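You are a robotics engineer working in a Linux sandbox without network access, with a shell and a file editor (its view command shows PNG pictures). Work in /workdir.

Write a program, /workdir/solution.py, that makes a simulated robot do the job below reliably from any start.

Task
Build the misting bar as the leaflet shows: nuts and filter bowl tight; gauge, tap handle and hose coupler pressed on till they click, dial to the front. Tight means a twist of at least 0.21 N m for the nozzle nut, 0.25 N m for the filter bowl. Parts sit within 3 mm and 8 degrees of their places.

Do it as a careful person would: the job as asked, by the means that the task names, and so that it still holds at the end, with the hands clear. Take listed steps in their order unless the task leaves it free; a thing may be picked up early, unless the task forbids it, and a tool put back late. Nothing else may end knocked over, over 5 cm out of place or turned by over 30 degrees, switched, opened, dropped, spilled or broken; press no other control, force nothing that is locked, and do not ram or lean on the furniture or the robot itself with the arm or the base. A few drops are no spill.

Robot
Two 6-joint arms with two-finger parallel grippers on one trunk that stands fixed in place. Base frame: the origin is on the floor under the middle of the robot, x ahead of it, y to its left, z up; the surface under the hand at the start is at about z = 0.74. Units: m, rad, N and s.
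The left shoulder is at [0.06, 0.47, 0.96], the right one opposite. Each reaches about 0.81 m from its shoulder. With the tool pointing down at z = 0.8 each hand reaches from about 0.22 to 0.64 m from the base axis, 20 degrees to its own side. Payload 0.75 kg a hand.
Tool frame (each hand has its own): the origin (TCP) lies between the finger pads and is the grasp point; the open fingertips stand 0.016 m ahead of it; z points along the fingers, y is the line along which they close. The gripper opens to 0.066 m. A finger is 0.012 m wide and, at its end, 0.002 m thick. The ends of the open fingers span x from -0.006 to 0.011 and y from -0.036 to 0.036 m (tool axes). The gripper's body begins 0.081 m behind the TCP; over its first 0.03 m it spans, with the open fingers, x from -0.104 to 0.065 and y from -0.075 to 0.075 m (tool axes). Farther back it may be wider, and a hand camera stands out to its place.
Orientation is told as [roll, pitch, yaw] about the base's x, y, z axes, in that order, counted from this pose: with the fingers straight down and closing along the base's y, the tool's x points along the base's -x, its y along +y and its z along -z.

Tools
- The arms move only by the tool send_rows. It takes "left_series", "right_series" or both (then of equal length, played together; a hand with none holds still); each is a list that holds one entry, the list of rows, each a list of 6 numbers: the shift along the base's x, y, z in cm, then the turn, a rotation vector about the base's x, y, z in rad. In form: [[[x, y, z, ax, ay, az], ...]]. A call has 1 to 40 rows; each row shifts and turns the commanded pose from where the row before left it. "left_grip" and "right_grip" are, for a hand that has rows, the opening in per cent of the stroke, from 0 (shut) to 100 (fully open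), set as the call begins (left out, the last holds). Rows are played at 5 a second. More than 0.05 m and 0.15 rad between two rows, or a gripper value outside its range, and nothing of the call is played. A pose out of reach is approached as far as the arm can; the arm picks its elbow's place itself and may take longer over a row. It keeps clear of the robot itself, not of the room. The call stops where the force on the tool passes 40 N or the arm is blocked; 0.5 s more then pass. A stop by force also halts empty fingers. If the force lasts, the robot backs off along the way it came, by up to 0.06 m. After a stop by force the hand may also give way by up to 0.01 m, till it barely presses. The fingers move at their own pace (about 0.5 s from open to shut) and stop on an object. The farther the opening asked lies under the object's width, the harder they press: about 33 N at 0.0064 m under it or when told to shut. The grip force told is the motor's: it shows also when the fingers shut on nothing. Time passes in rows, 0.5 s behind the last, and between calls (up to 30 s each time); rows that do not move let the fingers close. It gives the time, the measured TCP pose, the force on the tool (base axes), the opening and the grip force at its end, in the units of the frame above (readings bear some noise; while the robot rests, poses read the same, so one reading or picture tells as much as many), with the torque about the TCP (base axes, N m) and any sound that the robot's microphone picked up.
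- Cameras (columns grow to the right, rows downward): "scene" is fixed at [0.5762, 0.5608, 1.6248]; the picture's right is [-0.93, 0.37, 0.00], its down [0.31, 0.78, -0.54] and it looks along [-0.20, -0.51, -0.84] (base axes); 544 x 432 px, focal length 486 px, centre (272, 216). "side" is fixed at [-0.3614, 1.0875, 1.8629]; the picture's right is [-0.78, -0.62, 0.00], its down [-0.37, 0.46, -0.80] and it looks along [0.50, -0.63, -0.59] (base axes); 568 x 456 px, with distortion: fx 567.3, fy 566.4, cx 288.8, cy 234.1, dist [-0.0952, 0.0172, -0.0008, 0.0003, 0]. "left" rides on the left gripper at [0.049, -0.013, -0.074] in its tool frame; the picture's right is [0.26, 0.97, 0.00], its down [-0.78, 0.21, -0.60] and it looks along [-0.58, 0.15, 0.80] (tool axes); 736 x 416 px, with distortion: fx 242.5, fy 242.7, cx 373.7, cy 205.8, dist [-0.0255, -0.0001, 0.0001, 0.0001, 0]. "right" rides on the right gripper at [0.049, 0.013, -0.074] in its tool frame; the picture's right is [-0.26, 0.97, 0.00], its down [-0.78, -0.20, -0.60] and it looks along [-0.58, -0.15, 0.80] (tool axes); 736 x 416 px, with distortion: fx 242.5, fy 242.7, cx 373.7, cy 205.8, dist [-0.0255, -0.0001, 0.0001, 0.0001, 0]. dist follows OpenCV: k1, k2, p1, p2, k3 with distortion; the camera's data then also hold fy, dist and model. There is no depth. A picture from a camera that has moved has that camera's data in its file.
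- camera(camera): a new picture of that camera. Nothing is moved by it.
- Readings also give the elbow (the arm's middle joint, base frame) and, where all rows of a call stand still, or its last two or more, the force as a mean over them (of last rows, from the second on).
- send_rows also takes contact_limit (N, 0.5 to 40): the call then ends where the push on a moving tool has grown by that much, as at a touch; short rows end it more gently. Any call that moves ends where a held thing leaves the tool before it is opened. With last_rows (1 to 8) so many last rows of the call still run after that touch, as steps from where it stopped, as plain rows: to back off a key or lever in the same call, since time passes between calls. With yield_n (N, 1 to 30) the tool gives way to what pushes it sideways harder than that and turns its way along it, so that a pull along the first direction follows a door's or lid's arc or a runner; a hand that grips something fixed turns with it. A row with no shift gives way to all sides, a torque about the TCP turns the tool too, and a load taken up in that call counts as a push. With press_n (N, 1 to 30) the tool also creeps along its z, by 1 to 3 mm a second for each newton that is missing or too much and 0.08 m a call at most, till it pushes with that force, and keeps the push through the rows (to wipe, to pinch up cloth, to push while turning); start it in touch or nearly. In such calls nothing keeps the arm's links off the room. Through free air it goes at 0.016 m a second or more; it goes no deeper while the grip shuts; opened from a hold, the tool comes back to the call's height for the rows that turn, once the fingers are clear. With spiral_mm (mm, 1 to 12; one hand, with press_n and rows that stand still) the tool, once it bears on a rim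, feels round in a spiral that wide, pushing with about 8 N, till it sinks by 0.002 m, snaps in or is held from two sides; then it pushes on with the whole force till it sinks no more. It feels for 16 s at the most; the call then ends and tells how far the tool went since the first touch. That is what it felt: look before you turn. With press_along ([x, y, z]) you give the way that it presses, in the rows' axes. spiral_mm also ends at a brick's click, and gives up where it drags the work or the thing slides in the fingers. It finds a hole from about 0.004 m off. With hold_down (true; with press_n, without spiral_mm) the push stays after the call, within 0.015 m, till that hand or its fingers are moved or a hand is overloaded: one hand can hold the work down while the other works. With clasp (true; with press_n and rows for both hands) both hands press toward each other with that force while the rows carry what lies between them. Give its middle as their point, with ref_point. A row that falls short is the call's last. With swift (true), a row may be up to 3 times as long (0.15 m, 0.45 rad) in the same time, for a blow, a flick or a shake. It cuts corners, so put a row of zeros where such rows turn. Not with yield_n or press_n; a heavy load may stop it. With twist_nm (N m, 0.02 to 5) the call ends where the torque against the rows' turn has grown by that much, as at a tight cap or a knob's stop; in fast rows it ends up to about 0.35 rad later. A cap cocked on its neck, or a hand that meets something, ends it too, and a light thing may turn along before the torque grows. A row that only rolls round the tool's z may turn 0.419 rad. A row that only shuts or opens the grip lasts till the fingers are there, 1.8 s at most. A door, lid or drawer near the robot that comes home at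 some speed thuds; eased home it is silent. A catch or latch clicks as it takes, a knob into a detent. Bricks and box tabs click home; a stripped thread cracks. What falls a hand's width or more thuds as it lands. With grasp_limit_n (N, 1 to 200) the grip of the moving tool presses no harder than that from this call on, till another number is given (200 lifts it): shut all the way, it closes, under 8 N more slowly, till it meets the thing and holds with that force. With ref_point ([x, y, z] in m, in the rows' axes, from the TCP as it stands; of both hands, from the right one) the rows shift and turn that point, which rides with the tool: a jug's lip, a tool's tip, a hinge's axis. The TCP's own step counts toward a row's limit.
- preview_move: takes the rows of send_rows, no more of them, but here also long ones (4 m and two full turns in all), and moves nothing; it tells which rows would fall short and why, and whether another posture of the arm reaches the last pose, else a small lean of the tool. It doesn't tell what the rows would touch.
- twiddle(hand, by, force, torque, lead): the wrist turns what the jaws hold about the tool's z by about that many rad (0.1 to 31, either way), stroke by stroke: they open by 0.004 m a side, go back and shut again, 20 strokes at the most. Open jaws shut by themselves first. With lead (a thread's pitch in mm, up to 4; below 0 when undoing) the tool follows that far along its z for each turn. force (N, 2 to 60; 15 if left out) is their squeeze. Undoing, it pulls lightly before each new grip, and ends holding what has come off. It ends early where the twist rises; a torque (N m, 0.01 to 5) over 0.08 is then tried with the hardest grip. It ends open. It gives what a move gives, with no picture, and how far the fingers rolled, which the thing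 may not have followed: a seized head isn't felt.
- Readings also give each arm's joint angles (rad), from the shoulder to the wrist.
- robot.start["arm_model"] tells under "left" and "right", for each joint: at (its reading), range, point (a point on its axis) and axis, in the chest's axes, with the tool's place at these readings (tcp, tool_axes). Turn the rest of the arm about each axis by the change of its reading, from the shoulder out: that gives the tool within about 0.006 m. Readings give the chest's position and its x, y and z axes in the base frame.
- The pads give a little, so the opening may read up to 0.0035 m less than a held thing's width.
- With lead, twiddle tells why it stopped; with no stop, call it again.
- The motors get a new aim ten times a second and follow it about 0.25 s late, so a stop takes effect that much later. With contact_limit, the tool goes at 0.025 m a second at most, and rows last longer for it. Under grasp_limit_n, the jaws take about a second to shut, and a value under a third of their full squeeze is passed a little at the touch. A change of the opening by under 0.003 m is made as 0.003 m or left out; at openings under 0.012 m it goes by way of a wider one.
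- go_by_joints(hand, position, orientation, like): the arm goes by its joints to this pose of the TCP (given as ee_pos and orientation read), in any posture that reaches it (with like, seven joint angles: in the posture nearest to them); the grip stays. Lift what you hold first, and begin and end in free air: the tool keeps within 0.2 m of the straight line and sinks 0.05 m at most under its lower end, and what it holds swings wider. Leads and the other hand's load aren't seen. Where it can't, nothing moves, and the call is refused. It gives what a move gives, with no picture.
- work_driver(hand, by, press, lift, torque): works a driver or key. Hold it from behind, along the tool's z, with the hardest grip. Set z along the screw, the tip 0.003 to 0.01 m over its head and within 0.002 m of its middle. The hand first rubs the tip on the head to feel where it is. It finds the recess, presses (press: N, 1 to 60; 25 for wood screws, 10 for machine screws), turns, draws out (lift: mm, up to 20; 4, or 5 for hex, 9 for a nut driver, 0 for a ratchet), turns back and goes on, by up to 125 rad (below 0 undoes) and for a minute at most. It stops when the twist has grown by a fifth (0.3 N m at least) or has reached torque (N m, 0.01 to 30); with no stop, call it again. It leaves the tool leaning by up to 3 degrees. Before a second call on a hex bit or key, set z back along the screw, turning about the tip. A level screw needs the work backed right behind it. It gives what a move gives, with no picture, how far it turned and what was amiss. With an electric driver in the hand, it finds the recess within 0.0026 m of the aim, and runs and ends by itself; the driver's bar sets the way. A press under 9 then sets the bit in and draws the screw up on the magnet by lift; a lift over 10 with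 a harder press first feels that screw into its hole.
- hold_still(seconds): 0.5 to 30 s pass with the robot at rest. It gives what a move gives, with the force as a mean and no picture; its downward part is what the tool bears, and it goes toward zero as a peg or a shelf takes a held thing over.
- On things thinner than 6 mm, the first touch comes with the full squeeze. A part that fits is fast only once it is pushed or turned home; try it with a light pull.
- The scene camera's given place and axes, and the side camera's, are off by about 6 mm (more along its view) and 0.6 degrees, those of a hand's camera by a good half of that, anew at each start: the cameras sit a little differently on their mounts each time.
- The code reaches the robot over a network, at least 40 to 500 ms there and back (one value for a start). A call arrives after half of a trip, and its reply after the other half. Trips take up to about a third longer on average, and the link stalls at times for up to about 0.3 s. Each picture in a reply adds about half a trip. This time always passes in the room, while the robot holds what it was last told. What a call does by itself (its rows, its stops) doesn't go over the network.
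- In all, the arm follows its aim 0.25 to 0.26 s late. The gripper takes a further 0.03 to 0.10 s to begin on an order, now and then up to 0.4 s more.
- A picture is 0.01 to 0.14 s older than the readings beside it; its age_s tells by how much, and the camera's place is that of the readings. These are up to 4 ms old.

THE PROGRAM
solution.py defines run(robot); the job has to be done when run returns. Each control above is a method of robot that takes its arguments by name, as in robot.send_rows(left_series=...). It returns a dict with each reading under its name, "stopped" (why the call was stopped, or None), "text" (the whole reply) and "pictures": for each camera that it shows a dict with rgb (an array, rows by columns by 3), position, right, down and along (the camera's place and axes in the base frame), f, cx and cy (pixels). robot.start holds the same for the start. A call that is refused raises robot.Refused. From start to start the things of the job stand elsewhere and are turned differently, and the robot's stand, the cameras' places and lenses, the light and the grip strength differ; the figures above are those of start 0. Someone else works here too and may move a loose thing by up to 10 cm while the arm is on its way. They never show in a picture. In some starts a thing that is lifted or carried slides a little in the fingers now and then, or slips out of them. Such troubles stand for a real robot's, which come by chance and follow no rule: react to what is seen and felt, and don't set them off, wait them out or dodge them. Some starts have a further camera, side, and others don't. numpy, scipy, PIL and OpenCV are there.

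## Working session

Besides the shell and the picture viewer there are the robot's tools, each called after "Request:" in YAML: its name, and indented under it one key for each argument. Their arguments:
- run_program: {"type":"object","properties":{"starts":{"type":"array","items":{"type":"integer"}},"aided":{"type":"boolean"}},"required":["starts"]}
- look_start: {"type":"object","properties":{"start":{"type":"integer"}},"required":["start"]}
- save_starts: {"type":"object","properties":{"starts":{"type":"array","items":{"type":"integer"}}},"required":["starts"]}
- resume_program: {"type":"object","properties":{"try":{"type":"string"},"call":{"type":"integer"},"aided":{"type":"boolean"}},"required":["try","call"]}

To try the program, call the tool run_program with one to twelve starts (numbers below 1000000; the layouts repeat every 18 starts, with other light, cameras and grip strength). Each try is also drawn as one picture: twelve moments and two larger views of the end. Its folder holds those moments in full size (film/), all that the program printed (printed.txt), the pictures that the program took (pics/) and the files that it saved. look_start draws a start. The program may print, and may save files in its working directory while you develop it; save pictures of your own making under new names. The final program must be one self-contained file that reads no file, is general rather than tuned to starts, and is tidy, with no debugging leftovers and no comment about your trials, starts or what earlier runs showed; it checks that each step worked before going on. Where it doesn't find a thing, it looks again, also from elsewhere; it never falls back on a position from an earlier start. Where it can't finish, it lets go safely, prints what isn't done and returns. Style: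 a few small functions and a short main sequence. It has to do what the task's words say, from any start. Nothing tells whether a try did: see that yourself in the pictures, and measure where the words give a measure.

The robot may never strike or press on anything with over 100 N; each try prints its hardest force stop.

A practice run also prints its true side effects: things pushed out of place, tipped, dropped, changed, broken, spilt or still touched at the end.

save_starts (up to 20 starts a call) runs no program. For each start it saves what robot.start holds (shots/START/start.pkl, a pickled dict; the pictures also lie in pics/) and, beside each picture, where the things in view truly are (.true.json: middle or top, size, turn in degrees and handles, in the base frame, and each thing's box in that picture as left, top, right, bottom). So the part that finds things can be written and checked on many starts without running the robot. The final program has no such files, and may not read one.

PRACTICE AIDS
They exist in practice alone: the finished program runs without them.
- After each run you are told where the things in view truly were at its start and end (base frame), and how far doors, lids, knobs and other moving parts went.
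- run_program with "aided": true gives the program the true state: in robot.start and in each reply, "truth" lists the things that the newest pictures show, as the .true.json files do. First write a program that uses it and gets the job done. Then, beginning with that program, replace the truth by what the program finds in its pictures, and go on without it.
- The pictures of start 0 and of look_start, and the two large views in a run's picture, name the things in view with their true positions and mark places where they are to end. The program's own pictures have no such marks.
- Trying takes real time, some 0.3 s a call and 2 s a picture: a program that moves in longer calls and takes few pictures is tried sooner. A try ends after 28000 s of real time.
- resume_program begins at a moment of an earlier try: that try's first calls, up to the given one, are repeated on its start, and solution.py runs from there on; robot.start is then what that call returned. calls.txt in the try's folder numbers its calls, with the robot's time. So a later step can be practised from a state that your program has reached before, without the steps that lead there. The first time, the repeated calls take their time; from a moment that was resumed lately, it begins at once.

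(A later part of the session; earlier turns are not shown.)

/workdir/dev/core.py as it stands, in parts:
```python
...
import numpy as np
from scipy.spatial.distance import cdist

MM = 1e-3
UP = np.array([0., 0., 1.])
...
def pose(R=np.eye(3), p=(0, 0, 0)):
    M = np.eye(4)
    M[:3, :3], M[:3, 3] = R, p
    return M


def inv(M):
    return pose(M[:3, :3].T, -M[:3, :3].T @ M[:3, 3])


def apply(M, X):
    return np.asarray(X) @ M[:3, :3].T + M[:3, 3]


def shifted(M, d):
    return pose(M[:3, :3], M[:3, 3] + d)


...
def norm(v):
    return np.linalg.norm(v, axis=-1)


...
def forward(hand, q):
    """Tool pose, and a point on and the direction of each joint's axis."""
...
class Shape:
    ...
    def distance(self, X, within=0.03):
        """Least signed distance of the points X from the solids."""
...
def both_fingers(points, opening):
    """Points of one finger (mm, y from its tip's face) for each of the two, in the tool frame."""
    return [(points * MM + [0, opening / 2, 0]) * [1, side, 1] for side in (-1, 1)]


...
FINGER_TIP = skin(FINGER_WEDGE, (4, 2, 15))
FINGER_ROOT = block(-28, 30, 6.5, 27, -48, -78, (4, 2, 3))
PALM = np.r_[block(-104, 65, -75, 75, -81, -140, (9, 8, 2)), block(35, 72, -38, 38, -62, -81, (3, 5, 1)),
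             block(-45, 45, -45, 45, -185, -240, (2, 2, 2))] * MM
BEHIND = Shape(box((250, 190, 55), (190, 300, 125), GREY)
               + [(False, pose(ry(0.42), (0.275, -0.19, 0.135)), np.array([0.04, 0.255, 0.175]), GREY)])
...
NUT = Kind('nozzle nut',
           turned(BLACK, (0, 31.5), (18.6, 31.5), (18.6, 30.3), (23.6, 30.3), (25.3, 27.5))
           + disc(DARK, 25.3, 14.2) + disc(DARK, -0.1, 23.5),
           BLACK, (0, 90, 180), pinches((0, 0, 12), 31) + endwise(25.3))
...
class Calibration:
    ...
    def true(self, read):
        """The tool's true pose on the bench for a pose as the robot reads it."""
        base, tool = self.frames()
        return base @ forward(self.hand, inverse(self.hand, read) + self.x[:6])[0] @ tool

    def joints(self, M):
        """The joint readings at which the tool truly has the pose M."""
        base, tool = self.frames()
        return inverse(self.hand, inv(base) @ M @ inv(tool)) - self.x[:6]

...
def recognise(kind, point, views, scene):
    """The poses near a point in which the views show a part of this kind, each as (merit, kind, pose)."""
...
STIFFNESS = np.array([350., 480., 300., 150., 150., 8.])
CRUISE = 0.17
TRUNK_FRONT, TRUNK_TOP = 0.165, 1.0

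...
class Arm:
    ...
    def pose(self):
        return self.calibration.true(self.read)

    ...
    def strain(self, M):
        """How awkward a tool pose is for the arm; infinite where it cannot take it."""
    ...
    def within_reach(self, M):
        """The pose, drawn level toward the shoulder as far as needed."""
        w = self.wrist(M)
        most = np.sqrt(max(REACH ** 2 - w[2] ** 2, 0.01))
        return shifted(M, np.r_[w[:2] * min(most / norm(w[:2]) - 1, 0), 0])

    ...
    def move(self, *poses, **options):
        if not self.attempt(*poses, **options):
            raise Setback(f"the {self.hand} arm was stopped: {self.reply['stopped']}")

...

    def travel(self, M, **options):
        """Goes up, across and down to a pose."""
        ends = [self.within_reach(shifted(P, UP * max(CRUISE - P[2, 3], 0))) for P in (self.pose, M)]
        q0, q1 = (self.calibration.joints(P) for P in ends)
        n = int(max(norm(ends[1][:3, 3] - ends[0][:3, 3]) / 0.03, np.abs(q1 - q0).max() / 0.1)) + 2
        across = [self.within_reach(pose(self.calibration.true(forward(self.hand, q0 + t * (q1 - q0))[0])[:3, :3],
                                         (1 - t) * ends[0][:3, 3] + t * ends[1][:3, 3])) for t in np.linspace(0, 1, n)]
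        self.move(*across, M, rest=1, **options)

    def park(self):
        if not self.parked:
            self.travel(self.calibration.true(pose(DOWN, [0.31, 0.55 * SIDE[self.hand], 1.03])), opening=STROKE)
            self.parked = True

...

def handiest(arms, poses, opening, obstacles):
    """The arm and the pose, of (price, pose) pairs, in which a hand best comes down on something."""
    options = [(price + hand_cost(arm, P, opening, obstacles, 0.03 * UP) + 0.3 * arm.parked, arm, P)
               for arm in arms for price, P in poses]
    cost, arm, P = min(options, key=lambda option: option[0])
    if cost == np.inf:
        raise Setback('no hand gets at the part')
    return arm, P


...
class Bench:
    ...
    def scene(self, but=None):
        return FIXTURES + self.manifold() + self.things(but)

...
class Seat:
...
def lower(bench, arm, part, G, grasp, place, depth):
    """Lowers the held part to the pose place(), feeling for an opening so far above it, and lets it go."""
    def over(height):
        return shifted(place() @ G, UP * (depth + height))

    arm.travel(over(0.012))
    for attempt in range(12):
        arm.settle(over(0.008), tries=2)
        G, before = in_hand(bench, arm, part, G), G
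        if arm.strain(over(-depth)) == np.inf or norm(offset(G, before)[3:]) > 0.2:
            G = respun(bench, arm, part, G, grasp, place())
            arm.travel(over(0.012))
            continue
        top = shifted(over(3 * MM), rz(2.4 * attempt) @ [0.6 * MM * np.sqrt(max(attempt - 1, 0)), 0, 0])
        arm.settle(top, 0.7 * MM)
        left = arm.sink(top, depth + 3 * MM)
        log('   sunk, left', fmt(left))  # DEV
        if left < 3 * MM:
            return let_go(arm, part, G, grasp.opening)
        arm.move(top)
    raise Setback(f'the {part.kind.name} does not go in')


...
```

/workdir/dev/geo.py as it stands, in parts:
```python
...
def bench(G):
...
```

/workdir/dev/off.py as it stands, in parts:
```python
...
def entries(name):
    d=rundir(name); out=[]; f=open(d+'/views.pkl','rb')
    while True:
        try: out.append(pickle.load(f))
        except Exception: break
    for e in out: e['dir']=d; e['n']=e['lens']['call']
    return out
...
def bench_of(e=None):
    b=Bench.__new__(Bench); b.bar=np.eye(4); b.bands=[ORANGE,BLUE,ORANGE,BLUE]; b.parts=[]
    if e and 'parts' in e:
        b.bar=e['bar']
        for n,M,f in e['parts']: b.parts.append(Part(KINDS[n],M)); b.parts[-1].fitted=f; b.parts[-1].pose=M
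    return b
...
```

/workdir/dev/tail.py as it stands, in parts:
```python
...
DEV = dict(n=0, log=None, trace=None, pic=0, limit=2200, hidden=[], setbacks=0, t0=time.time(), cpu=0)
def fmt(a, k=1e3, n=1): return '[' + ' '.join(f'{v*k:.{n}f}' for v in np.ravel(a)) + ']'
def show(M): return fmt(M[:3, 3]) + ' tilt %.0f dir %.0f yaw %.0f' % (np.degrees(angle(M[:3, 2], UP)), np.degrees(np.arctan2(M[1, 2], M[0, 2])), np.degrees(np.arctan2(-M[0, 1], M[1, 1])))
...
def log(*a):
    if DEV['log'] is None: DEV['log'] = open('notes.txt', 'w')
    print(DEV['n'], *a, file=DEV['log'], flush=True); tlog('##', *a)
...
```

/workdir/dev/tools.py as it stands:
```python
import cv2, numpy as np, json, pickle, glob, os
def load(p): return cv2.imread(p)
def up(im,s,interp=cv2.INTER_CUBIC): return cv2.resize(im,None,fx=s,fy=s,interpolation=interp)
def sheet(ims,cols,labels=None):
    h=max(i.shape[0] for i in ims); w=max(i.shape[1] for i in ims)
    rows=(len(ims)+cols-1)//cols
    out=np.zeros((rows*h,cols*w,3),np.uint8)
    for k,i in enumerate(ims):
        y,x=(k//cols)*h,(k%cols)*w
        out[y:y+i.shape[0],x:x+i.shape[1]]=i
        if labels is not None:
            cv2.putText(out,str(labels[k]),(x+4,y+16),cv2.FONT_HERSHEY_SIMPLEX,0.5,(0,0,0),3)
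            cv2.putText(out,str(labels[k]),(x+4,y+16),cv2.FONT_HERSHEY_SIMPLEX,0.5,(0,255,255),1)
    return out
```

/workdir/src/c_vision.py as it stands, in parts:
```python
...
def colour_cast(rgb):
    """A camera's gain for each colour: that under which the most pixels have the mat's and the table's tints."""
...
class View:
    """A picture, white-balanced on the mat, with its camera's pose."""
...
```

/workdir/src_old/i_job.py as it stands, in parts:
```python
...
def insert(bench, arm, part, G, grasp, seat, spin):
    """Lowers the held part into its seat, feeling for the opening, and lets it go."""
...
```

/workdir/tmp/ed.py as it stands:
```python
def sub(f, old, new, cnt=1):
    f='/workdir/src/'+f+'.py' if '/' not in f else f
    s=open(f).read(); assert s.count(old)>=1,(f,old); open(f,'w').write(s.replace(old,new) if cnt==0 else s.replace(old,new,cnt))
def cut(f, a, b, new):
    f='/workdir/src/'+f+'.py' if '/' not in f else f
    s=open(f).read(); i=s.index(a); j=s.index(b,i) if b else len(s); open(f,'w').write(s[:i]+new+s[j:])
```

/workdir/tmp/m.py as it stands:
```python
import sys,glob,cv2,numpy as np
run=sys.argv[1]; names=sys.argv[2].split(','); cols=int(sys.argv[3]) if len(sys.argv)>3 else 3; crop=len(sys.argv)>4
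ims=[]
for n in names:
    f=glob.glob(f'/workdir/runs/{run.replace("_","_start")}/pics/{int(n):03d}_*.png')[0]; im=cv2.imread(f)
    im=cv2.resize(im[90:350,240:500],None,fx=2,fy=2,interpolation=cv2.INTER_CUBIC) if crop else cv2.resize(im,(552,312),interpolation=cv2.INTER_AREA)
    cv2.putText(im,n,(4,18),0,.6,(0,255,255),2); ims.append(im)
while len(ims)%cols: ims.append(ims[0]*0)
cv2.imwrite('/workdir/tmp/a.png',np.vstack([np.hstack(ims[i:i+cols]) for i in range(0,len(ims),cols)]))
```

```bash
cd /workdir; cat src/e_find.py src/h_bench.py; cat dev/tail.py; cat dev/off.py; cat tmp/d.sh tmp/n.sh tmp/ed.py
```

```text
# ---------------------------------------------------------------- finding parts

UPSIDE_DOWN = 0.75  # how much less likely a part is to stand on its head


def misfit(seen, due, darkest=0.55):
    """From 0 to 1, how unlike the colour due a colour is, whatever the light on it."""
    light, light_due = seen.mean(-1), due.mean(-1)
    hue, hue_due = seen - light[..., None], due - light_due[..., None]
    k = np.clip((hue * hue_due).sum(-1) / ((hue_due ** 2).sum(-1) + 1), 0.85 * darkest, 1.6)[..., None]
    off_hue = norm(hue - k * hue_due) / (4 + 0.07 * light + 0.18 * norm(k * hue_due))
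    off_light = (light - np.clip(light, darkest * light_due, 1.3 * light_due + 12)) / (8 + 0.08 * light)
    return 1 - np.exp(-off_hue ** 2 - off_light ** 2)


class Patch:
    """A square of a view round a point, to compare with shapes drawn there."""
    SIZE = 45

    def __init__(self, view, centre, radius, scene):
        self.eye = view.C[:3, 3]
        across = unit(np.cross(centre - self.eye, view.C[:3, 0]))
        self.axes = np.array([across, unit(np.cross(centre - self.eye, across))])
        self.cell = radius / (self.SIZE // 2)
        X = centre + (np.indices((self.SIZE, self.SIZE))[::-1].reshape(2, -1).T * self.cell - radius) @ self.axes
        self.rays, self.seen = unit(X - self.eye), view.sample(view.rgb, view.pixels(X))
        self.free = view.shows(view.pixels(X))
        who, self.far, N = scene.cast(self.eye, self.rays)
        self.plain, self.gains = np.where(who >= 0, misfit(self.seen, shade(scene, who, N), 0.5), 0.8), {}

    def compare(self, shape):
        """How much better the shape explains the pixels, how many it explains, and how many it covers."""
        who, far, N = shape.cast(self.eye, self.rays)
        front = (far < self.far) & self.free
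        wrong = misfit(self.seen[front], shade(shape, who[front], N[front]))
        return np.array([(self.plain[front] - wrong).sum(), (1 - wrong).sum(), front.sum()])

    def light(self, shape):
        """How bright the shape shows, as a share of its brightness in the open."""
        who, far, N = shape.cast(self.eye, self.rays)
        front = (far < self.far) & self.free
        seen, due = self.seen[front], shade(shape, who[front], N[front])
        alike = misfit(seen, due, 0.25) < 0.5
        if alike.sum() <= 0.3 * len(alike):
            return 1
        return np.clip(np.median(seen[alike].sum(1) / due[alike].sum(1)), 0.3, 1)

    def slide(self, shape, shifts):
        """Roughly how much better the shape explains the pixels at each of these shifts."""
        who, far, _ = shape.cast(self.eye, self.rays)
        total, square = 0, (self.SIZE, self.SIZE)
        for rgb in set(map(tuple, shape.rgb)):
            if rgb not in self.gains:
                gain = (self.plain - misfit(self.seen, np.array(rgb), 0.45)) * self.free
                self.gains[rgb] = gain.reshape(square).astype(np.float32)
            stencil = ((far < self.far) & (shape.rgb == rgb).all(1)[who]).reshape(square).astype(np.float32)
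            total = total + cv2.filter2D(self.gains[rgb], -1, stencil, borderType=cv2.BORDER_CONSTANT)
        return View.sample(total, shifts @ self.axes.T / self.cell + self.SIZE // 2)


def blobs(view, kind, scene):
    """Points on the table under the patches of a kind's colour that the scene does not explain."""
    rgb, eye = view.rgb[::2, ::2], view.C[:3, 3]
    mask = (misfit(rgb, np.array(kind.colour, np.float32), 0.4) < 0.5) & (view.free[::2, ::2] > 0)
    rays = view.rays(np.argwhere(mask)[:, ::-1] * 2.)
    X = eye + rays * (kind.key_height - eye[2]) / np.minimum(rays[:, 2:], -0.01)
    keep = (norm(X - eye) < 0.42) & on_table(X)
    who, _, N = scene.cast(eye, rays[keep])
    keep[keep] = (who >= 0) & (misfit(rgb[mask][keep], shade(scene, who, N), 0.5) > 0.6)
    mask[mask] = keep
    mask = cv2.morphologyEx(mask.astype(np.uint8), cv2.MORPH_OPEN, np.ones((2, 2), np.uint8))
    _, _, stats, middles = cv2.connectedComponentsWithStats(mask)
    rays = view.rays(middles[1:] * 2 - 1)
    far = (kind.key_height - eye[2]) / np.minimum(rays[:, 2], -0.01)
    area = stats[1:, 4] * (2 * far / view.lens['f']) ** 2
    return [(a, point) for a, point in zip(area, eye + rays * far[:, None]) if a > 25 * MM ** 2]


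def refine(kind, M, views, scene, prior, spans=(6, 4, 3, 3, 2), light=1):
    """The part's pose fitted to its edges in the views, and the share of them that was met."""
    shape = kind.shape.lit(light)
    motion, _, share, _ = align(views, lambda v, m: v.edges(shape.at(m @ M), scene, 0.012),
                                apply(M, kind.middle), prior, spans)
    return motion @ M, share


def nearby(scene, point, reach=0.07):
    """The solids that may show round a point."""
    near = norm(scene.pose[:, :3, 3] - point) < scene.radius + reach
    return Shape([scene.solids[j] for j in np.flatnonzero(near)])


def on_table(X):
    return (np.abs(X[..., 0] + 0.04) < 0.21) & (np.abs(X[..., 1]) < 0.59)


def ground(X):
    """The height of the mat or the table under points."""
    return np.where((np.abs(X[..., 0] + 0.05) < 0.17) & (np.abs(X[..., 1]) < 0.44), 0, TABLE_Z * MM)


def seeing(views, point, most=4):
    """The nearest views that show a point."""
    near = [v for v in views if v.shows(v.pixels(point)) and norm(v.C[:3, 3] - point) < 0.45]
    return sorted(near, key=lambda v: norm(v.C[:3, 3] - point))[:most]


def resting_poses(kind, point, patches, scene):
    """For each way in which a part can rest, the few poses near a point that suit the patches' colours best."""
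    steps = np.linspace(-0.7, 0.7, 21) * kind.extent
    eye = point * [1, 1, 0] + 5 * UP
    floor = point * [1, 1, 0] + np.stack(np.meshgrid(steps, steps, [0]), -1).reshape(-1, 3)
    top = eye[2] - scene.cast(eye, unit(floor - eye))[1]
    floor[:, 2] = np.where(np.abs(top) < 0.025, top, ground(floor))
    places = np.r_[floor, np.minimum(floor, [1, 1, 3.5 * MM])]
    guesses = []
    for R, height in kind.rests:
        centre = np.r_[point[:2], height]
        shape = kind.shape.at(pose(R, centre - R @ kind.middle))
        gains = sum(patch.slide(shape, places + UP * height - centre) for patch in patches)
        guesses.append((gains.max(), pose(R, places[gains.argmax()] + UP * height - R @ kind.middle)))
    chosen = []
    for _, M in sorted(guesses, key=lambda guess: -guess[0]):
        alike = [other for other in chosen if norm(M[2, :3] - other[2, :3]) < 0.01]
        if len(alike) < 3 and all(kind.turn_between(M, other) > 0.5 for other in alike):
            chosen.append(M)
    return chosen


def recognise(kind, point, views, scene):
    """The poses near a point in which the views show a part of this kind, each as (merit, kind, pose)."""
    scene, views, found = nearby(scene, point), seeing(views, point), []
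    patches = [Patch(v, point, 1.7 * kind.extent, scene) for v in views]

    def colours(M):
        gain, good, covered = sum(patch.compare(kind.shape.at(M)) for patch in patches)
        return gain / len(patches) * (patches[0].cell / MM) ** 2, good / (covered + 5)

    for M in resting_poses(kind, point, patches, scene) if views else []:
        if colours(M)[1] > 0.4:
            tilt = 0.005 if abs(M[2, 2]) > 0.99 else 0.15
            M, share = refine(kind, M, views, scene, spread(3 * MM, [tilt, tilt, 0.2]))
            gain, match = colours(M)
            if share > 0.42 and match > 0.55 and gain > 80 and on_table(M[:3, 3]):
                found.append((gain * share * (UPSIDE_DOWN if M[2, 2] < -0.9 else 1), kind, M))
    return found


def detect(kind, views, scene):
    """The parts of a kind that the views may show on the table, each as (merit, kind, pose)."""
    found, tried = [], []
    for _, point in sorted((blob for v in views for blob in blobs(v, kind, scene)), key=lambda blob: -blob[0]):
        if all(norm((point - other)[:2]) > 0.6 * kind.extent for other in tried):
            here = recognise(kind, point, views, scene)
            found += here
            tried += [point] + [apply(M, kind.middle) for _, _, M in here]
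    return found


# ---------------------------------------------------------------- what is known of the bench

class Part:
    def __init__(self, kind, M):
        self.kind, self.pose, self.fitted = kind, kind.levelled(M), False

    @property
    def middle(self):
        return apply(self.pose, self.kind.middle)

    def covers(self, points):
        return norm(points.mean(0) - self.middle) < 0.012 or self.kind.shape.at(self.pose).distance(points) < 0


def grounded(kind, M):
    """The pose let down, or raised, onto the open mat or table if it is nearly on it."""
    X = apply(M, kind.hull)
    gap = (X[:, 2] - ground(X)).min()
    bare = FIXTURES.cast(apply(M, kind.middle) + UP, -UP[None])[0][0] < 2
    return shifted(M, -UP * gap * (bare and abs(gap) < 4 * MM))


def settled(kind, M):
    """The pose into which a part falls when it is let go on its foot's edge."""
    return grounded(kind, pose(rot(np.cross(M[:3, 2], UP)) @ M[:3, :3], M[:3, 3])) if M[2, 2] > 0.9 else M


class Bench:
    """The two arms, the manifold's pose and the parts that have been found."""

    def __init__(self, robot):
        self.arms = [Arm(robot, hand) for hand in SIDE]
        self.bar, self.bands, self.parts, self.in_doubt = np.eye(4), [WHITE] * 4, [], None

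    def manifold(self, motion=np.eye(4)):
        return manifold(self.bands).at(motion @ self.bar)

    def things(self, but=None):
        shapes = [part.kind.shape.at(part.pose) for part in self.parts if part is not but]
        return Shape(joined(shape.solids for shape in shapes)) if shapes else None

    def scene(self, but=None):
        return FIXTURES + self.manifold() + self.things(but)

    def loose(self, kind):
        return [part for part in self.parts if part.kind is kind and not part.fitted]

    def use(self, arm):
        """Gets the other arm out of this one's way."""
        for other in self.arms:
            if other is not arm:
                other.park()

    def slide(self, motion):
        """Moves the manifold, which is loose on the mat, with all that is on it."""
        self.bar = motion @ self.bar
        for part in self.parts:
            part.pose = motion @ part.pose if part.fitted else part.pose

    def match(self, view, centre, start):
        """A slide of the manifold, fitted to a view from a start, and the share and number of its edges then met."""
        self.slide(start)
        others = FIXTURES + self.things()
        motion, _, share, met = align([view], lambda v, m: v.edges(self.manifold(m), others), apply(start, centre),
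                                      SLIDING, (16, 10, 6, 4, 3, 3))
        self.slide(inv(start))
        return motion @ start, share, met

    def track(self, view, centre):
        """Slides the manifold to where a view shows it; tells whether the view agrees with it then."""
        motion, share, met = self.match(view, centre, np.eye(4))
        if share < 0.35 and met > 130 * share:
            starts = rough_slides(view, view.edges(self.manifold(), FIXTURES + self.things()), centre)
            motion, share, met = max([(motion, share, met)] + [self.match(view, centre, start) for start in starts],
                                     key=lambda fit: fit[1] * fit[2])
            log('   regain', fmt(apply(motion, centre) - centre), '%.2f' % share, met)  # DEV
        if share > 0.45 and met > 60:
            self.slide(motion)
        self.seen = share, met  # DEV
        return share > 0.3 or met <= 130 * share

    def look(self, arm):
        """A new view from a hand; the manifold's pose and the arm's calibration follow it."""
        view = arm.view(arm.picture(), arm.read, arm.width)
        centre = apply(self.bar, [0, np.clip(arm.pose[1, 3], -0.2, 0.2), 0.03])
        found = self.track(view, centre)
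        arm.calibration.place(view, arm.read, FIXTURES + self.manifold(), self.things())
        note_look(self, arm, view, *self.seen)  # DEV
        if not found and norm(arm.pose[:3, 3] - centre) < 0.1:
            raise Setback('the manifold is not where it was seen')
        return view

    def survey(self, arm):
        """Calibrates an arm and its camera on five views of its side of the bench."""
        side, shots = SIDE[arm.hand], []
        self.use(arm)
        for x, y, heading, tilt in ((-.05, .12, -.5, -.15), (-.12, .33, .6, -.1), (.03, .35, -.6, .1),
                                    (-.06, .42, -1.3, 0), (-.06, .3, 1.4, 0)):
            arm.travel(arm.viewpoint(np.array([x, y * side, 0]), heading, tilt), opening=STROKE)
            shots.append((arm.picture(), arm.read, arm.width))
            if not arm.calibration.sightings:
                arm.calibration.place(arm.view(*shots[-1]), arm.read, self.scene())
        arm.calibration = Calibration(arm.hand)
        arm.calibration.mount = find_mount([View(shot[0], None) for shot in shots], arm.width, MOUNT[arm.hand])
        views = {}
        for k, shot in 2 * list(enumerate(shots)):
            view = arm.view(*shot)
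            if k not in views and arm.calibration.place(view, shot[1], self.scene()):
                views[k] = view
        log('survey', arm.hand, fmt([v.share for v in views.values()], 1, 2), np.degrees(arm.calibration.x[:6]).round(1))  # DEV
        if len(views) < 3:
            raise Setback(f'the {arm.hand} camera does not make out the bench')
        return list(views.values())

    def read_band(self, y, views):
        """The colour of an outlet's band, which tells the nozzle that goes there."""
        def likeness(rgb):
            band = Shape(turned(rgb, (39.1, 27.8), (46.1, 27.8), at=(0, y, 0))).at(self.bar)
            return sum(Patch(v, centre, 0.02, self.scene()).compare(band)[1] for v in seeing(views, centre))

        centre = apply(self.bar, np.array([0, y, 42.6]) * MM)
        for _ in range(3):
            if max(map(likeness, NOZZLES)) > 30:
                return max(NOZZLES, key=likeness)
            views = self.inspect(centre)
        raise Setback("an outlet's band is not to be seen")

    def spot(self, kinds, views):
        """Takes the parts of these kinds that the views show, and that are not known yet, onto the list."""
        scene = self.scene()
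        found = [entry for kind in kinds for entry in detect(kind, views, scene)]
        for _, kind, M in sorted(found, key=lambda entry: -entry[0]):
            core = apply(M, (kind.hull + kind.middle) / 2)
            if self.manifold().distance(core) > -2 * MM and not any(part.covers(core) for part in self.parts):
                self.parts.append(Part(kind, grounded(kind, M)))
                log('found', kind.name, round(_), show(self.parts[-1].pose))  # DEV

    def inspect(self, place):
        """Two views of a place on the bench, from different sides."""
        arm, views = self.arms[int(place[1] < 0)], []
        self.use(arm)
        for heading in -0.7, 0.5:
            poses = [arm.viewpoint(place, heading, tilt) for tilt in (0.05, -0.2, 0.3)]
            arm.travel(next((M for M in poses if arm.strain(M) < np.inf), poses[0]), opening=STROKE)
            views.append(self.look(arm))
        return views

    def search(self, kind, near, count=1):
        """Looks all over the table, from a place outward, till so many loose parts of a kind are known."""
        places = [np.array([x, y, 0]) for y in (0.4, 0.14, -0.14, -0.4) for x in (-0.14, 0.06)]
        for place in sorted(places, key=lambda place: norm(place - near)):
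            if len(self.loose(kind)) < count:
                self.spot([kind], self.inspect(place))

    def check(self, part, views, prior, spans=(8, 6, 4, 3, 2)):
        """Fits a part to the views; returns its pose, the share of its edges that shows if its colours do, and how
        many pixels it explains."""
        kind, scene = part.kind, nearby(self.scene(part), part.middle)
        radius = 1.2 * kind.extent
        light = np.mean([Patch(v, part.middle, radius, scene).light(kind.shape.at(part.pose)) for v in views])
        M, share = refine(kind, part.pose, views, scene, prior, spans, light)
        shape = kind.shape.lit(light).at(M)
        gain, good, covered = sum(Patch(v, apply(M, kind.middle), radius, scene).compare(shape) for v in views)
        note_fit(part, M, views[-1], scene, share, gain / (covered + 5), good / (covered + 5))  # DEV
        better, alike = gain / (covered + 5), good / (covered + 5)
        return M, share * (share > max(0.3 - better / 2, 0.12) and alike > 0.35 and better > -0.2), gain


# ================================================================ DEV harness
import pickle, time, glob, traceback
np.set_printoptions(precision=4, suppress=True, linewidth=190)
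DEV = dict(n=0, log=None, trace=None, pic=0, limit=2200, hidden=[], setbacks=0, t0=time.time(), cpu=0)
def fmt(a, k=1e3, n=1): return '[' + ' '.join(f'{v*k:.{n}f}' for v in np.ravel(a)) + ']'
def show(M): return fmt(M[:3, 3]) + ' tilt %.0f dir %.0f yaw %.0f' % (np.degrees(angle(M[:3, 2], UP)), np.degrees(np.arctan2(M[1, 2], M[0, 2])), np.degrees(np.arctan2(-M[0, 1], M[1, 1])))
def tlog(*a):
    if DEV['trace'] is None: DEV['trace'] = open('trace.txt', 'w')
    print(DEV['n'], *a, file=DEV['trace'], flush=True)
def log(*a):
    if DEV['log'] is None: DEV['log'] = open('notes.txt', 'w')
    print(DEV['n'], *a, file=DEV['log'], flush=True); tlog('##', *a)
def trace(arm, rows, push):
    r = arm.reply; P = arm.calibration.true(arm.goal)
    extra = ' | '.join(l for l in r['text'].split('\n') if not l.startswith(('clock', 'left_', 'right_', 'chest', 'left joints', 'right joints', 'stops so far', 'taken')))
    tlog(arm.hand[0], rows, 'p%d' % push if push else '', 'e', fmt(arm.error(P)[:3]), fmt(arm.error(P)[3:], n=0), 'z %.1f' % (apply(arm.pose, PINCH)[2] * 1e3), 'w %.1f' % (arm.width * 1e3), 'F', fmt(arm.force, 1), 'T', fmt(arm.torque, 1, 2), extra[:200])
def note_look(bench, arm, view, share, met):
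    dump('look', view, bar=bench.bar, parts=parts_of(bench), hand=arm.hand, read=arm.read, mount=arm.calibration.mount, width=arm.width)
    tlog('   look bar %.2f %d' % (share, met), fmt(bench.bar[:2, 3]), fmt(rotvec(bench.bar[:3, :3])[2]), 'cam %.2f' % view.share)
def picture_of(V, pts=(), s=2, roi=None):
    im = cv2.resize(np.clip(V.rgb[..., ::-1], 0, 255).astype(np.uint8), None, fx=s, fy=s, interpolation=cv2.INTER_CUBIC)
    for X, col in zip(pts, [(0, 255, 0), (255, 0, 255), (0, 255, 255)] * 9):
        for p in V.pixels(X): cv2.circle(im, tuple(np.round(((p + .5) * s - .5) * 8).astype(int).tolist()), 7, col, -1, cv2.LINE_AA, 3)
    if roi is not None:
        x, y, r = roi; im = cv2.getRectSubPix(im, (int(2 * r * s), int(2 * r * s)), (float(np.clip(x, r, 735 - r) * s), float(np.clip(y, r, 415 - r) * s)))
    return cv2.rotate(im, cv2.ROTATE_180)
def note_fit(part, M, view, scene, share, gain, good):
    tlog('   fit', part.kind.name, 'share %.2f gain %.2f good %.2f' % (share, gain, good), fmt(offset(M, part.pose)[:3]), fmt(offset(M, part.pose)[3:], n=0))
    cv2.imwrite('v%04d.jpg' % DEV['n'], picture_of(view, [view.edges(part.kind.shape.at(M), scene, 0.02)[0]], 2, (*view.pixels(apply(M, part.kind.middle)), 100)))
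class Abort(Exception): pass
def dump(kind, view, **more):
    if 'dump' not in DEV: DEV['dump'] = open('views.pkl', 'wb')
    pickle.dump(dict(what=kind, lens=view.lens, C=view.C, free=np.packbits(view.free), **more), DEV['dump']); DEV['dump'].flush()
def parts_of(bench): return [(p.kind.name, p.pose, p.fitted) for p in bench.parts]
def setback(trouble):
    log('SETBACK', trouble); DEV['setbacks'] += 1
    if DEV['setbacks'] > SETBACKS: raise Abort('setbacks')
class Counted:
    def __init__(s, robot): s._r = robot; s.start = robot.start; s.Refused = robot.Refused
    def __getattr__(s, name):
        f = getattr(s._r, name)
        def g(**kw):
            if DEV['n'] > DEV['limit']: raise Abort('call limit')
            r = f(**kw); DEV['n'] += 1
            for p in r.get('pictures', {}).values(): p['call'] = DEV['n']
            if name == 'camera': cv2.imwrite('p%04d.png' % DEV['n'], np.asarray(r['pictures'][kw['camera']]['rgb'])[..., ::-1], [cv2.IMWRITE_PNG_COMPRESSION, 1])
            return r
        return g
KINDS = {k.name: k for k in (STRAINER, *NOZZLES.values(), NUT, RING, SCREEN, BOWL, GAUGE, HANDLE, COUPLER)}
def store(bench, k):
    pickle.dump(dict(k=k, n=DEV['n'], bar=bench.bar, bands=bench.bands, parts=[(p.kind.name, p.pose, p.fitted) for p in bench.parts],
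                     arms=[({a: v for a, v in vars(arm).items() if a not in ('robot', 'reply', 'calibration')}, vars(arm.calibration)) for arm in bench.arms]), open('state_%02d.pkl' % k, 'wb'))
def restore(robot, file):
    robot.start = dict(robot.start, pictures=pickle.load(open('/workdir/shots/4/start.pkl', 'rb'))['pictures'])
    d = pickle.load(open(file, 'rb')); bench = Bench(robot); [setattr(a, 'cast', np.ones(3)) for a in bench.arms]; bench.bar, bench.bands = d['bar'], d['bands']; DEV['n'] = d['n']; DEV['limit'] += d['n']
    for name, M, fitted in d['parts']:
        bench.parts.append(Part(KINDS[name], M)); bench.parts[-1].fitted = fitted
    for arm, (a, c) in zip(bench.arms, d['arms']): vars(arm).update(a); vars(arm.calibration).update(c)
    return bench, d['k']
CHAOS = 0
_attempt = Arm.attempt
def chaotic(self, *poses, **kw):
    if CHAOS and self.taken_at is not None and len(poses) > 3 and self.width > 2 * MM and DEV['drops'] < 1 and DEV['rng'].random() < CHAOS:
        k = DEV['rng'].integers(1, len(poses) + 1); DEV['drops'] += 1; b = DEV['bench']; DEV['hidden'] = [p for p in b.parts if p is not b.in_doubt]
        _attempt(self, *poses[:k]); _attempt(self, opening=self.width + 0.012, rest=2); _attempt(self, opening=0, rest=2)
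        log('DROP at', fmt(self.pose[:3, 3])); self.reply = dict(self.reply, stopped='dropped on purpose'); return False
    return _attempt(self, *poses, **kw)
Arm.attempt = chaotic
_loose = Bench.loose
Bench.loose = lambda self, kind: [p for p in _loose(self, kind) if p not in DEV['hidden']]
def run(robot):
    robot = Counted(robot); DEV['rng'] = np.random.default_rng(int(abs(robot.start['left_ee_pos'][0] * 1e4 + robot.start['right_ee_pos'][1] * 1e7)))
    try:
        bench, k0 = restore(robot, RESUME) if RESUME else (Bench(robot), 0)
        if not RESUME: persist(partial(prepare, bench), 3)
        log('bands', [NOZZLES[b].name for b in bench.bands], 'cpu %.0f' % time.process_time())
        ok = True
        for k, seat in enumerate(leaflet(bench.bands)):
            if k in STEPS and (k >= k0 or AGAIN):
                DEV.update(drops=0, hidden=[], bench=bench); store(bench, k); log('== STEP', k, seat.kind.name, 'real %.0f cpu %.0f' % (time.time() - DEV['t0'], time.process_time()))
                if not persist(partial(fit, bench, seat), 14):
                    log('FAILED', k); print('FAILED', k, seat.kind.name); ok = False
                    if not GO_ON: break
        store(bench, 18)
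        persist(partial(finish, bench), 3)
        log('END', ok, 'real %.0f cpu %.0f' % (time.time() - DEV['t0'], time.process_time()))
    except Abort as e:
        log('ABORT', e, 'real %.0f cpu %.0f' % (time.time() - DEV['t0'], time.process_time())); print('ABORT', e)
    except Exception:
        log('CRASH', traceback.format_exc()); raise
import os,sys,pickle,glob,time,json
exec(open('/workdir/dev/build.py').read())
import core
from core import *
from tools import sheet,up
core.log=core.tlog=lambda *a:None
core.note_fit=lambda *a:None
def rundir(name): return glob.glob('/workdir/runs/'+name if '*' in name else '/workdir/runs/'+name.replace('_','_start'))[0]
def entries(name):
    d=rundir(name); out=[]; f=open(d+'/views.pkl','rb')
    while True:
        try: out.append(pickle.load(f))
        except Exception: break
    for e in out: e['dir']=d; e['n']=e['lens']['call']
    return out
def view_of(e):
    rgb=cv2.imread(e['dir']+'/p%04d.png'%e['n'])[...,::-1]; V=View(dict(e['lens'],rgb=rgb),e['C'])
    V.free=np.unpackbits(e['free']).reshape(V.free.shape); return V
def bench_of(e=None):
    b=Bench.__new__(Bench); b.bar=np.eye(4); b.bands=[ORANGE,BLUE,ORANGE,BLUE]; b.parts=[]
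    if e and 'parts' in e:
        b.bar=e['bar']
        for n,M,f in e['parts']: b.parts.append(Part(KINDS[n],M)); b.parts[-1].fitted=f; b.parts[-1].pose=M
    return b
def truth(start):
    f=sorted(glob.glob(f'/workdir/shots/{start%18}/**/*scene*.true.json',recursive=True))[0]; T=json.load(open(f))['things']
    m=T[0]; B=pose(rz(np.radians(m['yaw']+90)),(m['centre'][0],m['centre'][1],0.748))
    return [(t['name'],apply(inv(B),t['centre']),t['tilt']) for t in T[1:]]
class Fake:
    def __init__(s): s.start=pickle.load(open('/workdir/shots/4/start.pkl','rb'))
def restored(name,k):
    return restore(Fake(),rundir(name)+'/state_%02d.pkl'%k)[0]
#!/bin/bash
# drops and what followed, short
grep -v "sighted\|in hand\|sunk\|turned\|STEP\|^2[0-9] found\|survey\|bands\|screw\|dropped on purpose" /workdir/runs/$1_start$2/notes.txt | sed 's/ yaw [-0-9]*//g; s/ -> .*//; s/ w \[[0-9.]*\]//; s/SETBACK the/!/' | awk -v a=${3:-0} -v b=${4:-9999} '$1>=a && $1<=b' | awk '{k=$2 $3 $4 $5 $6; sub(/[0-9]+\[.*/,"",k); n[k]++; if(n[k]<=4 || $2=="DROP") print}' | cut -c1-120
#!/bin/bash
# n.sh RUN START from to
awk -v a=${3:-0} -v b=${4:-99999} '$1>=a && $1<=b' runs/$1_start$2/notes.txt | grep -v -e found -e turned -e 'in hand' -e survey | grep -v 'sighted.*True' | sed 's/ real.*//' | awk '{ if ($2=="sunk,") printf " %s", $4; else if ($2!="==") printf "\n%s", substr($0,1,150)}'; echo
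def sub(f, old, new, cnt=1):
    f='/workdir/src/'+f+'.py' if '/' not in f else f
    s=open(f).read(); assert s.count(old)>=1,(f,old); open(f,'w').write(s.replace(old,new) if cnt==0 else s.replace(old,new,cnt))
def cut(f, a, b, new):
    f='/workdir/src/'+f+'.py' if '/' not in f else f
    s=open(f).read(); i=s.index(a); j=s.index(b,i) if b else len(s); open(f,'w').write(s[:i]+new+s[j:])
```

```bash
cd /workdir; ls runs | sed 's/_.*//' | sort | uniq -c | tail -14; grep -l "" runs/0{2[5-9],3*}_start*/printed.txt | while read f; do grep -H -i "stopped\|slip" $f | grep -v purpose; done | cut -c1-220 | head -40
```

```text
      1 020
      1 021
      9 022
      1 023
      4 024
      6 025
      3 026
      6 027
      8 028
     12 029
     12 030
     12 031
     12 032
      6 036
runs/025_start0/printed.txt:the left arm was stopped: stopped in row 7 (left hand): the held thing left the tool; the commanded pose is now the measured one
runs/027_start24/printed.txt:the left arm was stopped: stopped in row 12 (left hand): the held thing left the tool; the commanded pose is now the measured one
runs/027_start24/printed.txt:the left arm was stopped: stopped in row 6 (left hand): the held thing left the tool; the commanded pose is now the measured one
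runs/027_start29/printed.txt:the left arm was stopped: stopped in row 5 (left hand): the held thing left the tool; the commanded pose is now the measured one
runs/027_start8/printed.txt:the right arm was stopped: stopped in row 1 (right hand): the force on the tool passed its limit at 40 N (the readings are from after the stop); the commanded pose is now the measured one
runs/030_start54/printed.txt:the left arm was stopped: stopped in row 10 (left hand): the held thing left the tool; the commanded pose is now the measured one
runs/030_start59/printed.txt:the left arm was stopped: stopped in row 4 (left hand): the held thing left the tool; the commanded pose is now the measured one
runs/030_start59/printed.txt:the left arm was stopped: stopped in row 6 (left hand): the held thing left the tool; the commanded pose is now the measured one
runs/032_start90/printed.txt:the right arm was stopped: stopped in row 4 (right hand): the held thing left the tool; the commanded pose is now the measured one
runs/032_start93/printed.txt:the left arm was stopped: stopped in row 17 (left hand): the held thing left the tool; the commanded pose is now the measured one
runs/032_start95/printed.txt:the right arm was stopped: stopped in row 8 (right hand): the held thing left the tool; the commanded pose is now the measured one
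runs/036_start1034/printed.txt:the right arm was stopped: stopped in row 14 (right hand): the held thing left the tool; the commanded pose is now the measured one
```

View /workdir/start0/pics/000_scene.png

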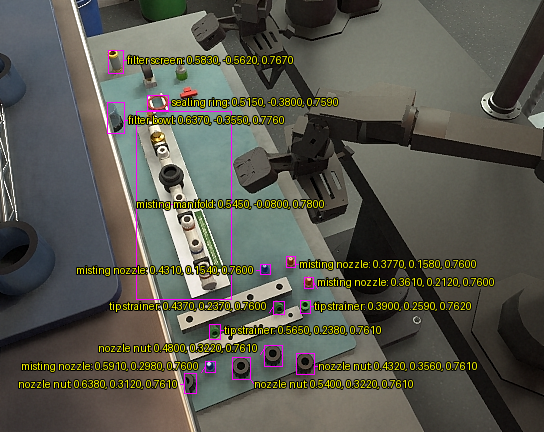

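```bash
cd /workdir; cp -r src src_v2; cd tmp; python - <<'E'
from ed import *
cut('f_move','    def travel(self, M, **options):','    def park(self):','''    def across(self, A, B, step=0.03):
        """Poses on the straight line from A to B, turning as the joints do between the two."""
        q0, q1 = (self.calibration.joints(P) for P in (A, B))
        n = int(max(norm(B[:3, 3] - A[:3, 3]) / step, np.abs(q1 - q0).max() / 0.1)) + 2
        return [self.within_reach(pose(self.calibration.true(forward(self.hand, q0 + t * (q1 - q0))[0])[:3, :3],
                                       (1 - t) * A[:3, 3] + t * B[:3, 3])) for t in np.linspace(0, 1, n)]

    def travel(self, M, **options):
        """Goes up, across and down to a pose."""
        ends = [self.within_reach(shifted(P, UP * max(CRUISE - P[2, 3], 0))) for P in (self.pose, M)]
        self.move(*self.across(*ends), M, rest=1, **options)

''')
sub('f_move','CRUISE = 0.17\n','CRUISE, CARRY, LANE = 0.17, 0.035, -0.08  # heights of an empty hand and of a load, and the x at which loads pass\n')
sub('g_plan','''def handiest(''','''def low_way(arm, load, M, obstacles, margin=0.016):
    """Tool poses that take a load (points in the tool frame) to M, low and along the manifold's front."""
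    def lowest(P):
        height = CRUISE
        for z in np.arange(CRUISE, CARRY - (load @ P[2, :3]).min(), -6 * MM):
            at = arm.within_reach(shifted(P, UP * (z - P[2, 3])))
            if obstacles.distance(apply(at, body), margin) < margin or arm.strain(at) == np.inf:
                break
            height = z
        return height

    body = np.concatenate(both_fingers(np.r_[FINGER_TIP, FINGER_ROOT], arm.width) + [PALM, load])
    front = shifted(M, [min(LANE - M[0, 3], 0), 0, 0])
    front = front if arm.strain(front) < np.inf else M
    way = arm.across(arm.pose, front, 0.02) + arm.across(front, M, 0.02)[1:]
    heights = maximum_filter1d([lowest(P) for P in way], 3)
    log('   way', len(way), front is not M, fmt([z + (load @ P[2, :3]).min() for P, z in zip(way, heights)], n=0))  # DEV
    return [arm.within_reach(shifted(P, UP * (z - P[2, 3]))) for P, z in zip(way, heights)] + [M]


def handiest(''')
sub('a_base','from scipy.spatial','from scipy.ndimage import maximum_filter1d\nfrom scipy.spatial')
sub('i_job','''    arm.travel(over(0.012))
    for attempt''','''    arm.move(*low_way(arm, apply(inv(G), part.kind.hull), over(0.012), bench.scene(part) + BEHIND), rest=1)
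    for attempt''')
E
cd ..; cat dev/build.py; grep -n "found nozzle nut\|SETBACK\|DROP\|nut direct\|nut detour" runs/036_start1030/notes.txt | sed -n 1,60p | cut -c1-150
```

```text
import glob
src=''.join(open(f).read() for f in sorted(glob.glob('/workdir/src/[a-z]_*.py')))
open('/workdir/dev/core.py','w').write(src+open('/workdir/dev/tail.py').read())
3:26 found nozzle nut 765 [55.5 402.3 0.0] tilt 0 dir 177 yaw -0
4:26 found nozzle nut 641 [-4.8 402.2 0.0] tilt 0 dir 158 yaw -0
5:26 found nozzle nut 610 [-172.4 241.8 0.0] tilt 0 dir -26 yaw 0
9:26 found nozzle nut 439 [-64.8 402.1 0.0] tilt 0 dir -150 yaw -0
29:62 DROP at [-110.7 389.4 169.0]
30:62 SETBACK the left arm was stopped: dropped on purpose
39:107 DROP at [-172.7 434.3 171.3]
40:107 SETBACK the left arm was stopped: dropped on purpose
49:143 DROP at [-142.6 351.4 170.1]
50:143 SETBACK the left arm was stopped: dropped on purpose
58:169 nozzle nut direct left cost 0.0 lean 0 w [31.0] [-4.8 402.2 0.0] tilt 0 dir 158 yaw -15 -> [-0.3 212.2 55.5] tilt 0 dir 20 yaw -30
59:180 DROP at [1.0 319.5 170.6]
60:180 SETBACK the left arm was stopped: dropped on purpose
62:191 found nozzle nut 199 [-0.5 306.7 15.7] tilt 87 dir 91 yaw -89
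63:191 nozzle nut direct left cost 3.0 lean 50 w [31.0] [-0.5 306.7 15.7] tilt 87 dir 91 yaw 91 -> [-0.9 213.2 55.5] tilt 0 dir 19 yaw -120
88:298 SETBACK the nozzle nut does not go in
90:329 found nozzle nut 264 [1.2 321.8 0.0] tilt 0 dir -64 yaw 0
91:329 nozzle nut direct left cost 2.0 lean 12 w [31.0] [1.2 321.8 0.0] tilt 0 dir -64 yaw 90 -> [0.0 211.9 55.5] tilt 0 dir -7 yaw -30
115:415 SETBACK the nozzle nut does not go in
117:446 found nozzle nut 279 [3.6 323.6 0.0] tilt 0 dir -105 yaw -0
118:446 nozzle nut direct left cost 2.6 lean 12 w [31.0] [3.6 323.6 0.0] tilt 0 dir -105 yaw -90 -> [0.9 211.3 55.5] tilt 0 dir -47 yaw -45
142:574 SETBACK the nozzle nut does not sit in its place
144:581 found nozzle nut 386 [-91.8 250.0 25.4] tilt 180 dir 97 yaw -0
145:581 SETBACK no grasp gets at the nozzle nut
147:588 found nozzle nut 246 [-92.4 250.2 25.4] tilt 180 dir 28 yaw -0
149:594 SETBACK no grasp gets at the nozzle nut
151:601 found nozzle nut 268 [-87.6 254.7 25.4] tilt 180 dir 37 yaw -0
152:601 SETBACK the nozzle nut cannot be reached
154:608 found nozzle nut 259 [-87.6 254.7 25.4] tilt 180 dir -2 yaw -0
155:608 SETBACK the nozzle nut cannot be reached
157:615 found nozzle nut 258 [-87.6 254.7 25.4] tilt 180 dir 147 yaw -0
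158:615 SETBACK the nozzle nut cannot be reached
160:622 found nozzle nut 258 [-87.7 254.6 25.4] tilt 180 dir 34 yaw -0
161:622 SETBACK the nozzle nut cannot be reached
163:629 found nozzle nut 256 [-87.7 254.7 25.4] tilt 180 dir -123 yaw -0
164:629 SETBACK the nozzle nut cannot be reached
166:636 found nozzle nut 257 [-87.5 254.6 25.4] tilt 180 dir 13 yaw -0
167:636 SETBACK the nozzle nut cannot be reached
169:643 found nozzle nut 271 [-87.7 254.7 25.4] tilt 180 dir 7 yaw -0
170:643 SETBACK the nozzle nut cannot be reached
172:650 found nozzle nut 271 [-87.6 254.6 25.4] tilt 180 dir 22 yaw -0
173:650 SETBACK the nozzle nut cannot be reached
176:657 found nozzle nut 264 [-87.5 254.6 25.4] tilt 180 dir -23 yaw -0
178:670 DROP at [-22.2 -75.7 169.3]
179:670 SETBACK the right arm was stopped: dropped on purpose
183:695 SETBACK the sealing ring is not where it was seen
188:720 SETBACK the sealing ring is not where it was seen
191:729 SETBACK the sealing ring is not where it was seen
196:754 SETBACK the sealing ring is not where it was seen
199:763 SETBACK the sealing ring is not where it was seen
203:788 SETBACK the sealing ring is not where it was seen
206:795 SETBACK no grasp gets at the sealing ring
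211:820 SETBACK the sealing ring is not where it was seen
214:829 SETBACK the sealing ring is not where it was seen
217:836 SETBACK the sealing ring cannot be reached
221:861 SETBACK the sealing ring is not where it was seen
226:886 SETBACK the sealing ring is not where it was seen
229:895 SETBACK the sealing ring is not where it was seen
252:1023 DROP at [-26.5 -385.9 171.4]
253:1023 SETBACK the right arm was stopped: dropped on purpose
```

```bash
cd /workdir; cat tmp/q3.py; cat tmp/w.py | head -30
```

```text
import sys; sys.path.insert(0,'/workdir/dev')
from off import *
def test(name,ns,point,kind):
    E=[e for e in entries(name) if e['n'] in ns]; views=[view_of(e) for e in E]; b=bench_of(E[-1])
    point=np.array(point)*MM
    b.parts=[p for p in b.parts if norm((p.middle-point)[:2])>0.02]
    t=time.time(); r=sorted(recognise(kind,point,views,b.scene()),key=lambda e:-e[0])
    print(name,[e['n'] for e in E],' | '.join('%d %s'%(m,show(M)[:40]) for m,k,M in r[:4]),'t %.1f'%(time.time()-t))
O=NOZZLES[ORANGE]
print([e['n'] for e in entries('031_81') if 119<e['n']<132 or 279<e['n']<296])
test('031_81',range(122,128),(-175,395,12),O)
test('031_81',[129],(-175,395,12),O)
test('031_81',[131],(-175,395,12),O)
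test('031_81',range(280,292),(-178,397,12),O)
test('031_81',[293],(-178,397,12),O)
test('031_81',[295],(-178,397,12),O)
"""w.py RUN start:n,start:n,... [cols] [w]  overlays from several starts"""
import sys,glob; sys.path.insert(0,'/workdir/dev')
from tools import *
ims=[];names=[]
for t in sys.argv[2].split(','):
    s,n=t.split(':'); fs=sorted(glob.glob(f'/workdir/runs/{sys.argv[1]}_start{s}/v*.jpg')); f=[f for f in fs if int(f[-8:-4])<=int(n)][-1]
    w=int(sys.argv[4]) if len(sys.argv)>4 else 300
    ims.append(cv2.resize(load(f),(w,w),interpolation=cv2.INTER_AREA)); names.append(s+':'+f[-8:-4])
cv2.imwrite('/workdir/tmp/a.png',sheet(ims,int(sys.argv[3]) if len(sys.argv)>3 else 4,names))
```

```bash
cd /workdir; cat > tmp/q5.py <<'E'
import sys; sys.path.insert(0,'/workdir/dev')
from off import *
def test(name,ns,point,kind):
    A=entries(name); E=[e for e in A if e['n'] in ns]; 
    cast=colour_cast(cv2.imread(sorted(glob.glob(A[0]['dir']+'/p0*.png'))[5])[...,::-1])
    views=[]
    for e in E:
        rgb=cv2.imread(e['dir']+'/p%04d.png'%e['n'])[...,::-1]/cast; V=View(dict(e['lens'],rgb=rgb),e['C']); V.free=np.unpackbits(e['free']).reshape(V.free.shape); views.append(V)
    b=bench_of(E[-1]); point=np.array(point)*MM
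    b.parts=[p for p in b.parts if norm((p.middle-point)[:2])>0.025]
    t=time.time(); r=sorted(recognise(kind,point,views,b.scene()),key=lambda e:-e[0])
    print(name,[e['n'] for e in E],' | '.join('%d %s'%(m,show(M)[:42]) for m,k,M in r[:5]),'t %.1f'%(time.time()-t))
if __name__=='__main__':
  print([e['n'] for e in entries('036_1030') if 180<e['n']<205 or 320<e['n']<345])
  for ns in (range(181,192),[193],[194,195,196],range(181,198),range(320,330),[331],[332,333,334,335]):
    try: test('036_1030',ns,(0,320,12),NUT)
    except IndexError: pass
E
python tmp/q5.py; grep -n "nozzle nut\|SETBACK\|DROP" runs/036_start1034/notes.txt | sed -n 5,30p | cut -c1-150; python tmp/m.py 036_1030 189,191,193,204 2
```

```text
[185, 187, 189, 191, 193, 195, 204, 321, 323, 325, 327, 329, 331, 333, 341, 344]
036_1030 [185, 187, 189, 191]  t 0.2
036_1030 [193] 346 [-2.9 307.3 16.1] tilt 95 dir 83 yaw 83 t 0.1
036_1030 [195]  t 0.1
036_1030 [185, 187, 189, 191, 193, 195]  t 0.3
036_1030 [321, 323, 325, 327, 329] 241 [1.0 319.6 1.6] tilt 0 dir -130 yaw 0 t 0.1
036_1030 [331]  t 0.1
036_1030 [333]  t 0.1
24:35 DROP at [-53.3 241.5 169.2]
25:35 SETBACK the left arm was stopped: dropped on purpose
39:100 DROP at [-15.3 265.7 169.8]
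40:100 SETBACK the left arm was stopped: dropped on purpose
49:143 DROP at [5.2 268.0 171.0]
50:143 SETBACK the left arm was stopped: dropped on purpose
60:187 == STEP 8 nozzle nut real 529 cpu 160
61:187 nozzle nut direct left cost 0.0 lean 0 w [31.0] [4.3 398.1 0.0] tilt 0 dir 177 yaw -0 -> [-0.6 211.2 55.5] tilt 0 dir -31 yaw -30
62:199 DROP at [5.3 317.5 170.0]
63:199 SETBACK the left arm was stopped: dropped on purpose
65:210 found nozzle nut 377 [3.6 305.4 15.7] tilt 85 dir 90 yaw -90
66:210 nozzle nut direct left cost 2.6 lean 42 w [31.0] [3.6 305.4 15.7] tilt 85 dir 90 yaw 90 -> [-0.1 212.6 55.5] tilt 0 dir -32 yaw -135
91:306 SETBACK the nozzle nut does not go in
93:328 found nozzle nut 395 [4.7 306.2 15.7] tilt 86 dir 97 yaw -83
94:328 nozzle nut direct left cost 3.1 lean 42 w [31.0] [4.7 306.2 15.7] tilt 86 dir 97 yaw -83 -> [-0.2 212.9 55.5] tilt 0 dir -51 yaw -90
119:416 SETBACK the nozzle nut does not go in
121:436 found nozzle nut 374 [5.0 306.3 15.7] tilt 86 dir 98 yaw -82
122:436 nozzle nut direct left cost 3.2 lean 50 w [31.0] [5.0 306.3 15.7] tilt 86 dir 98 yaw 98 -> [-0.2 212.8 55.5] tilt 0 dir -37 yaw -120
147:529 SETBACK the nozzle nut does not go in
149:551 found nozzle nut 337 [3.9 306.4 15.7] tilt 87 dir 96 yaw -84
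150:551 nozzle nut direct left cost 3.3 lean 50 w [31.0] [3.9 306.4 15.7] tilt 87 dir 96 yaw -84 -> [-0.4 212.7 55.5] tilt 0 dir -37 yaw 75
152:563 SETBACK the nozzle nut has turned in the hand
154:584 found nozzle nut 354 [4.8 306.2 15.7] tilt 87 dir 97 yaw -83
155:584 nozzle nut direct left cost 3.3 lean 57 w [31.0] [4.8 306.2 15.7] tilt 87 dir 97 yaw -83 -> [-0.6 212.8 55.5] tilt 0 dir -35 yaw 75
157:595 SETBACK the nozzle nut has turned in the hand
159:615 found nozzle nut 382 [2.6 306.2 15.7] tilt 88 dir 95 yaw -85Traceback (most recent call last):
  File "/workdir/tmp/m.py", line 5, in <module>
    f=glob.glob(f'/workdir/runs/{run.replace("_","_start")}/pics/{int(n):03d}_*.png')[0]; im=cv2.imread(f)
      ~~~~~~~~~~~~~~~~~~~~~~~~~~~~~~~~~~~~~~~~~~~~~~~~~~~~~~~~~~~~~~~~~~~~~~~~~~~~~~~^^^
IndexError: list index out of range
```

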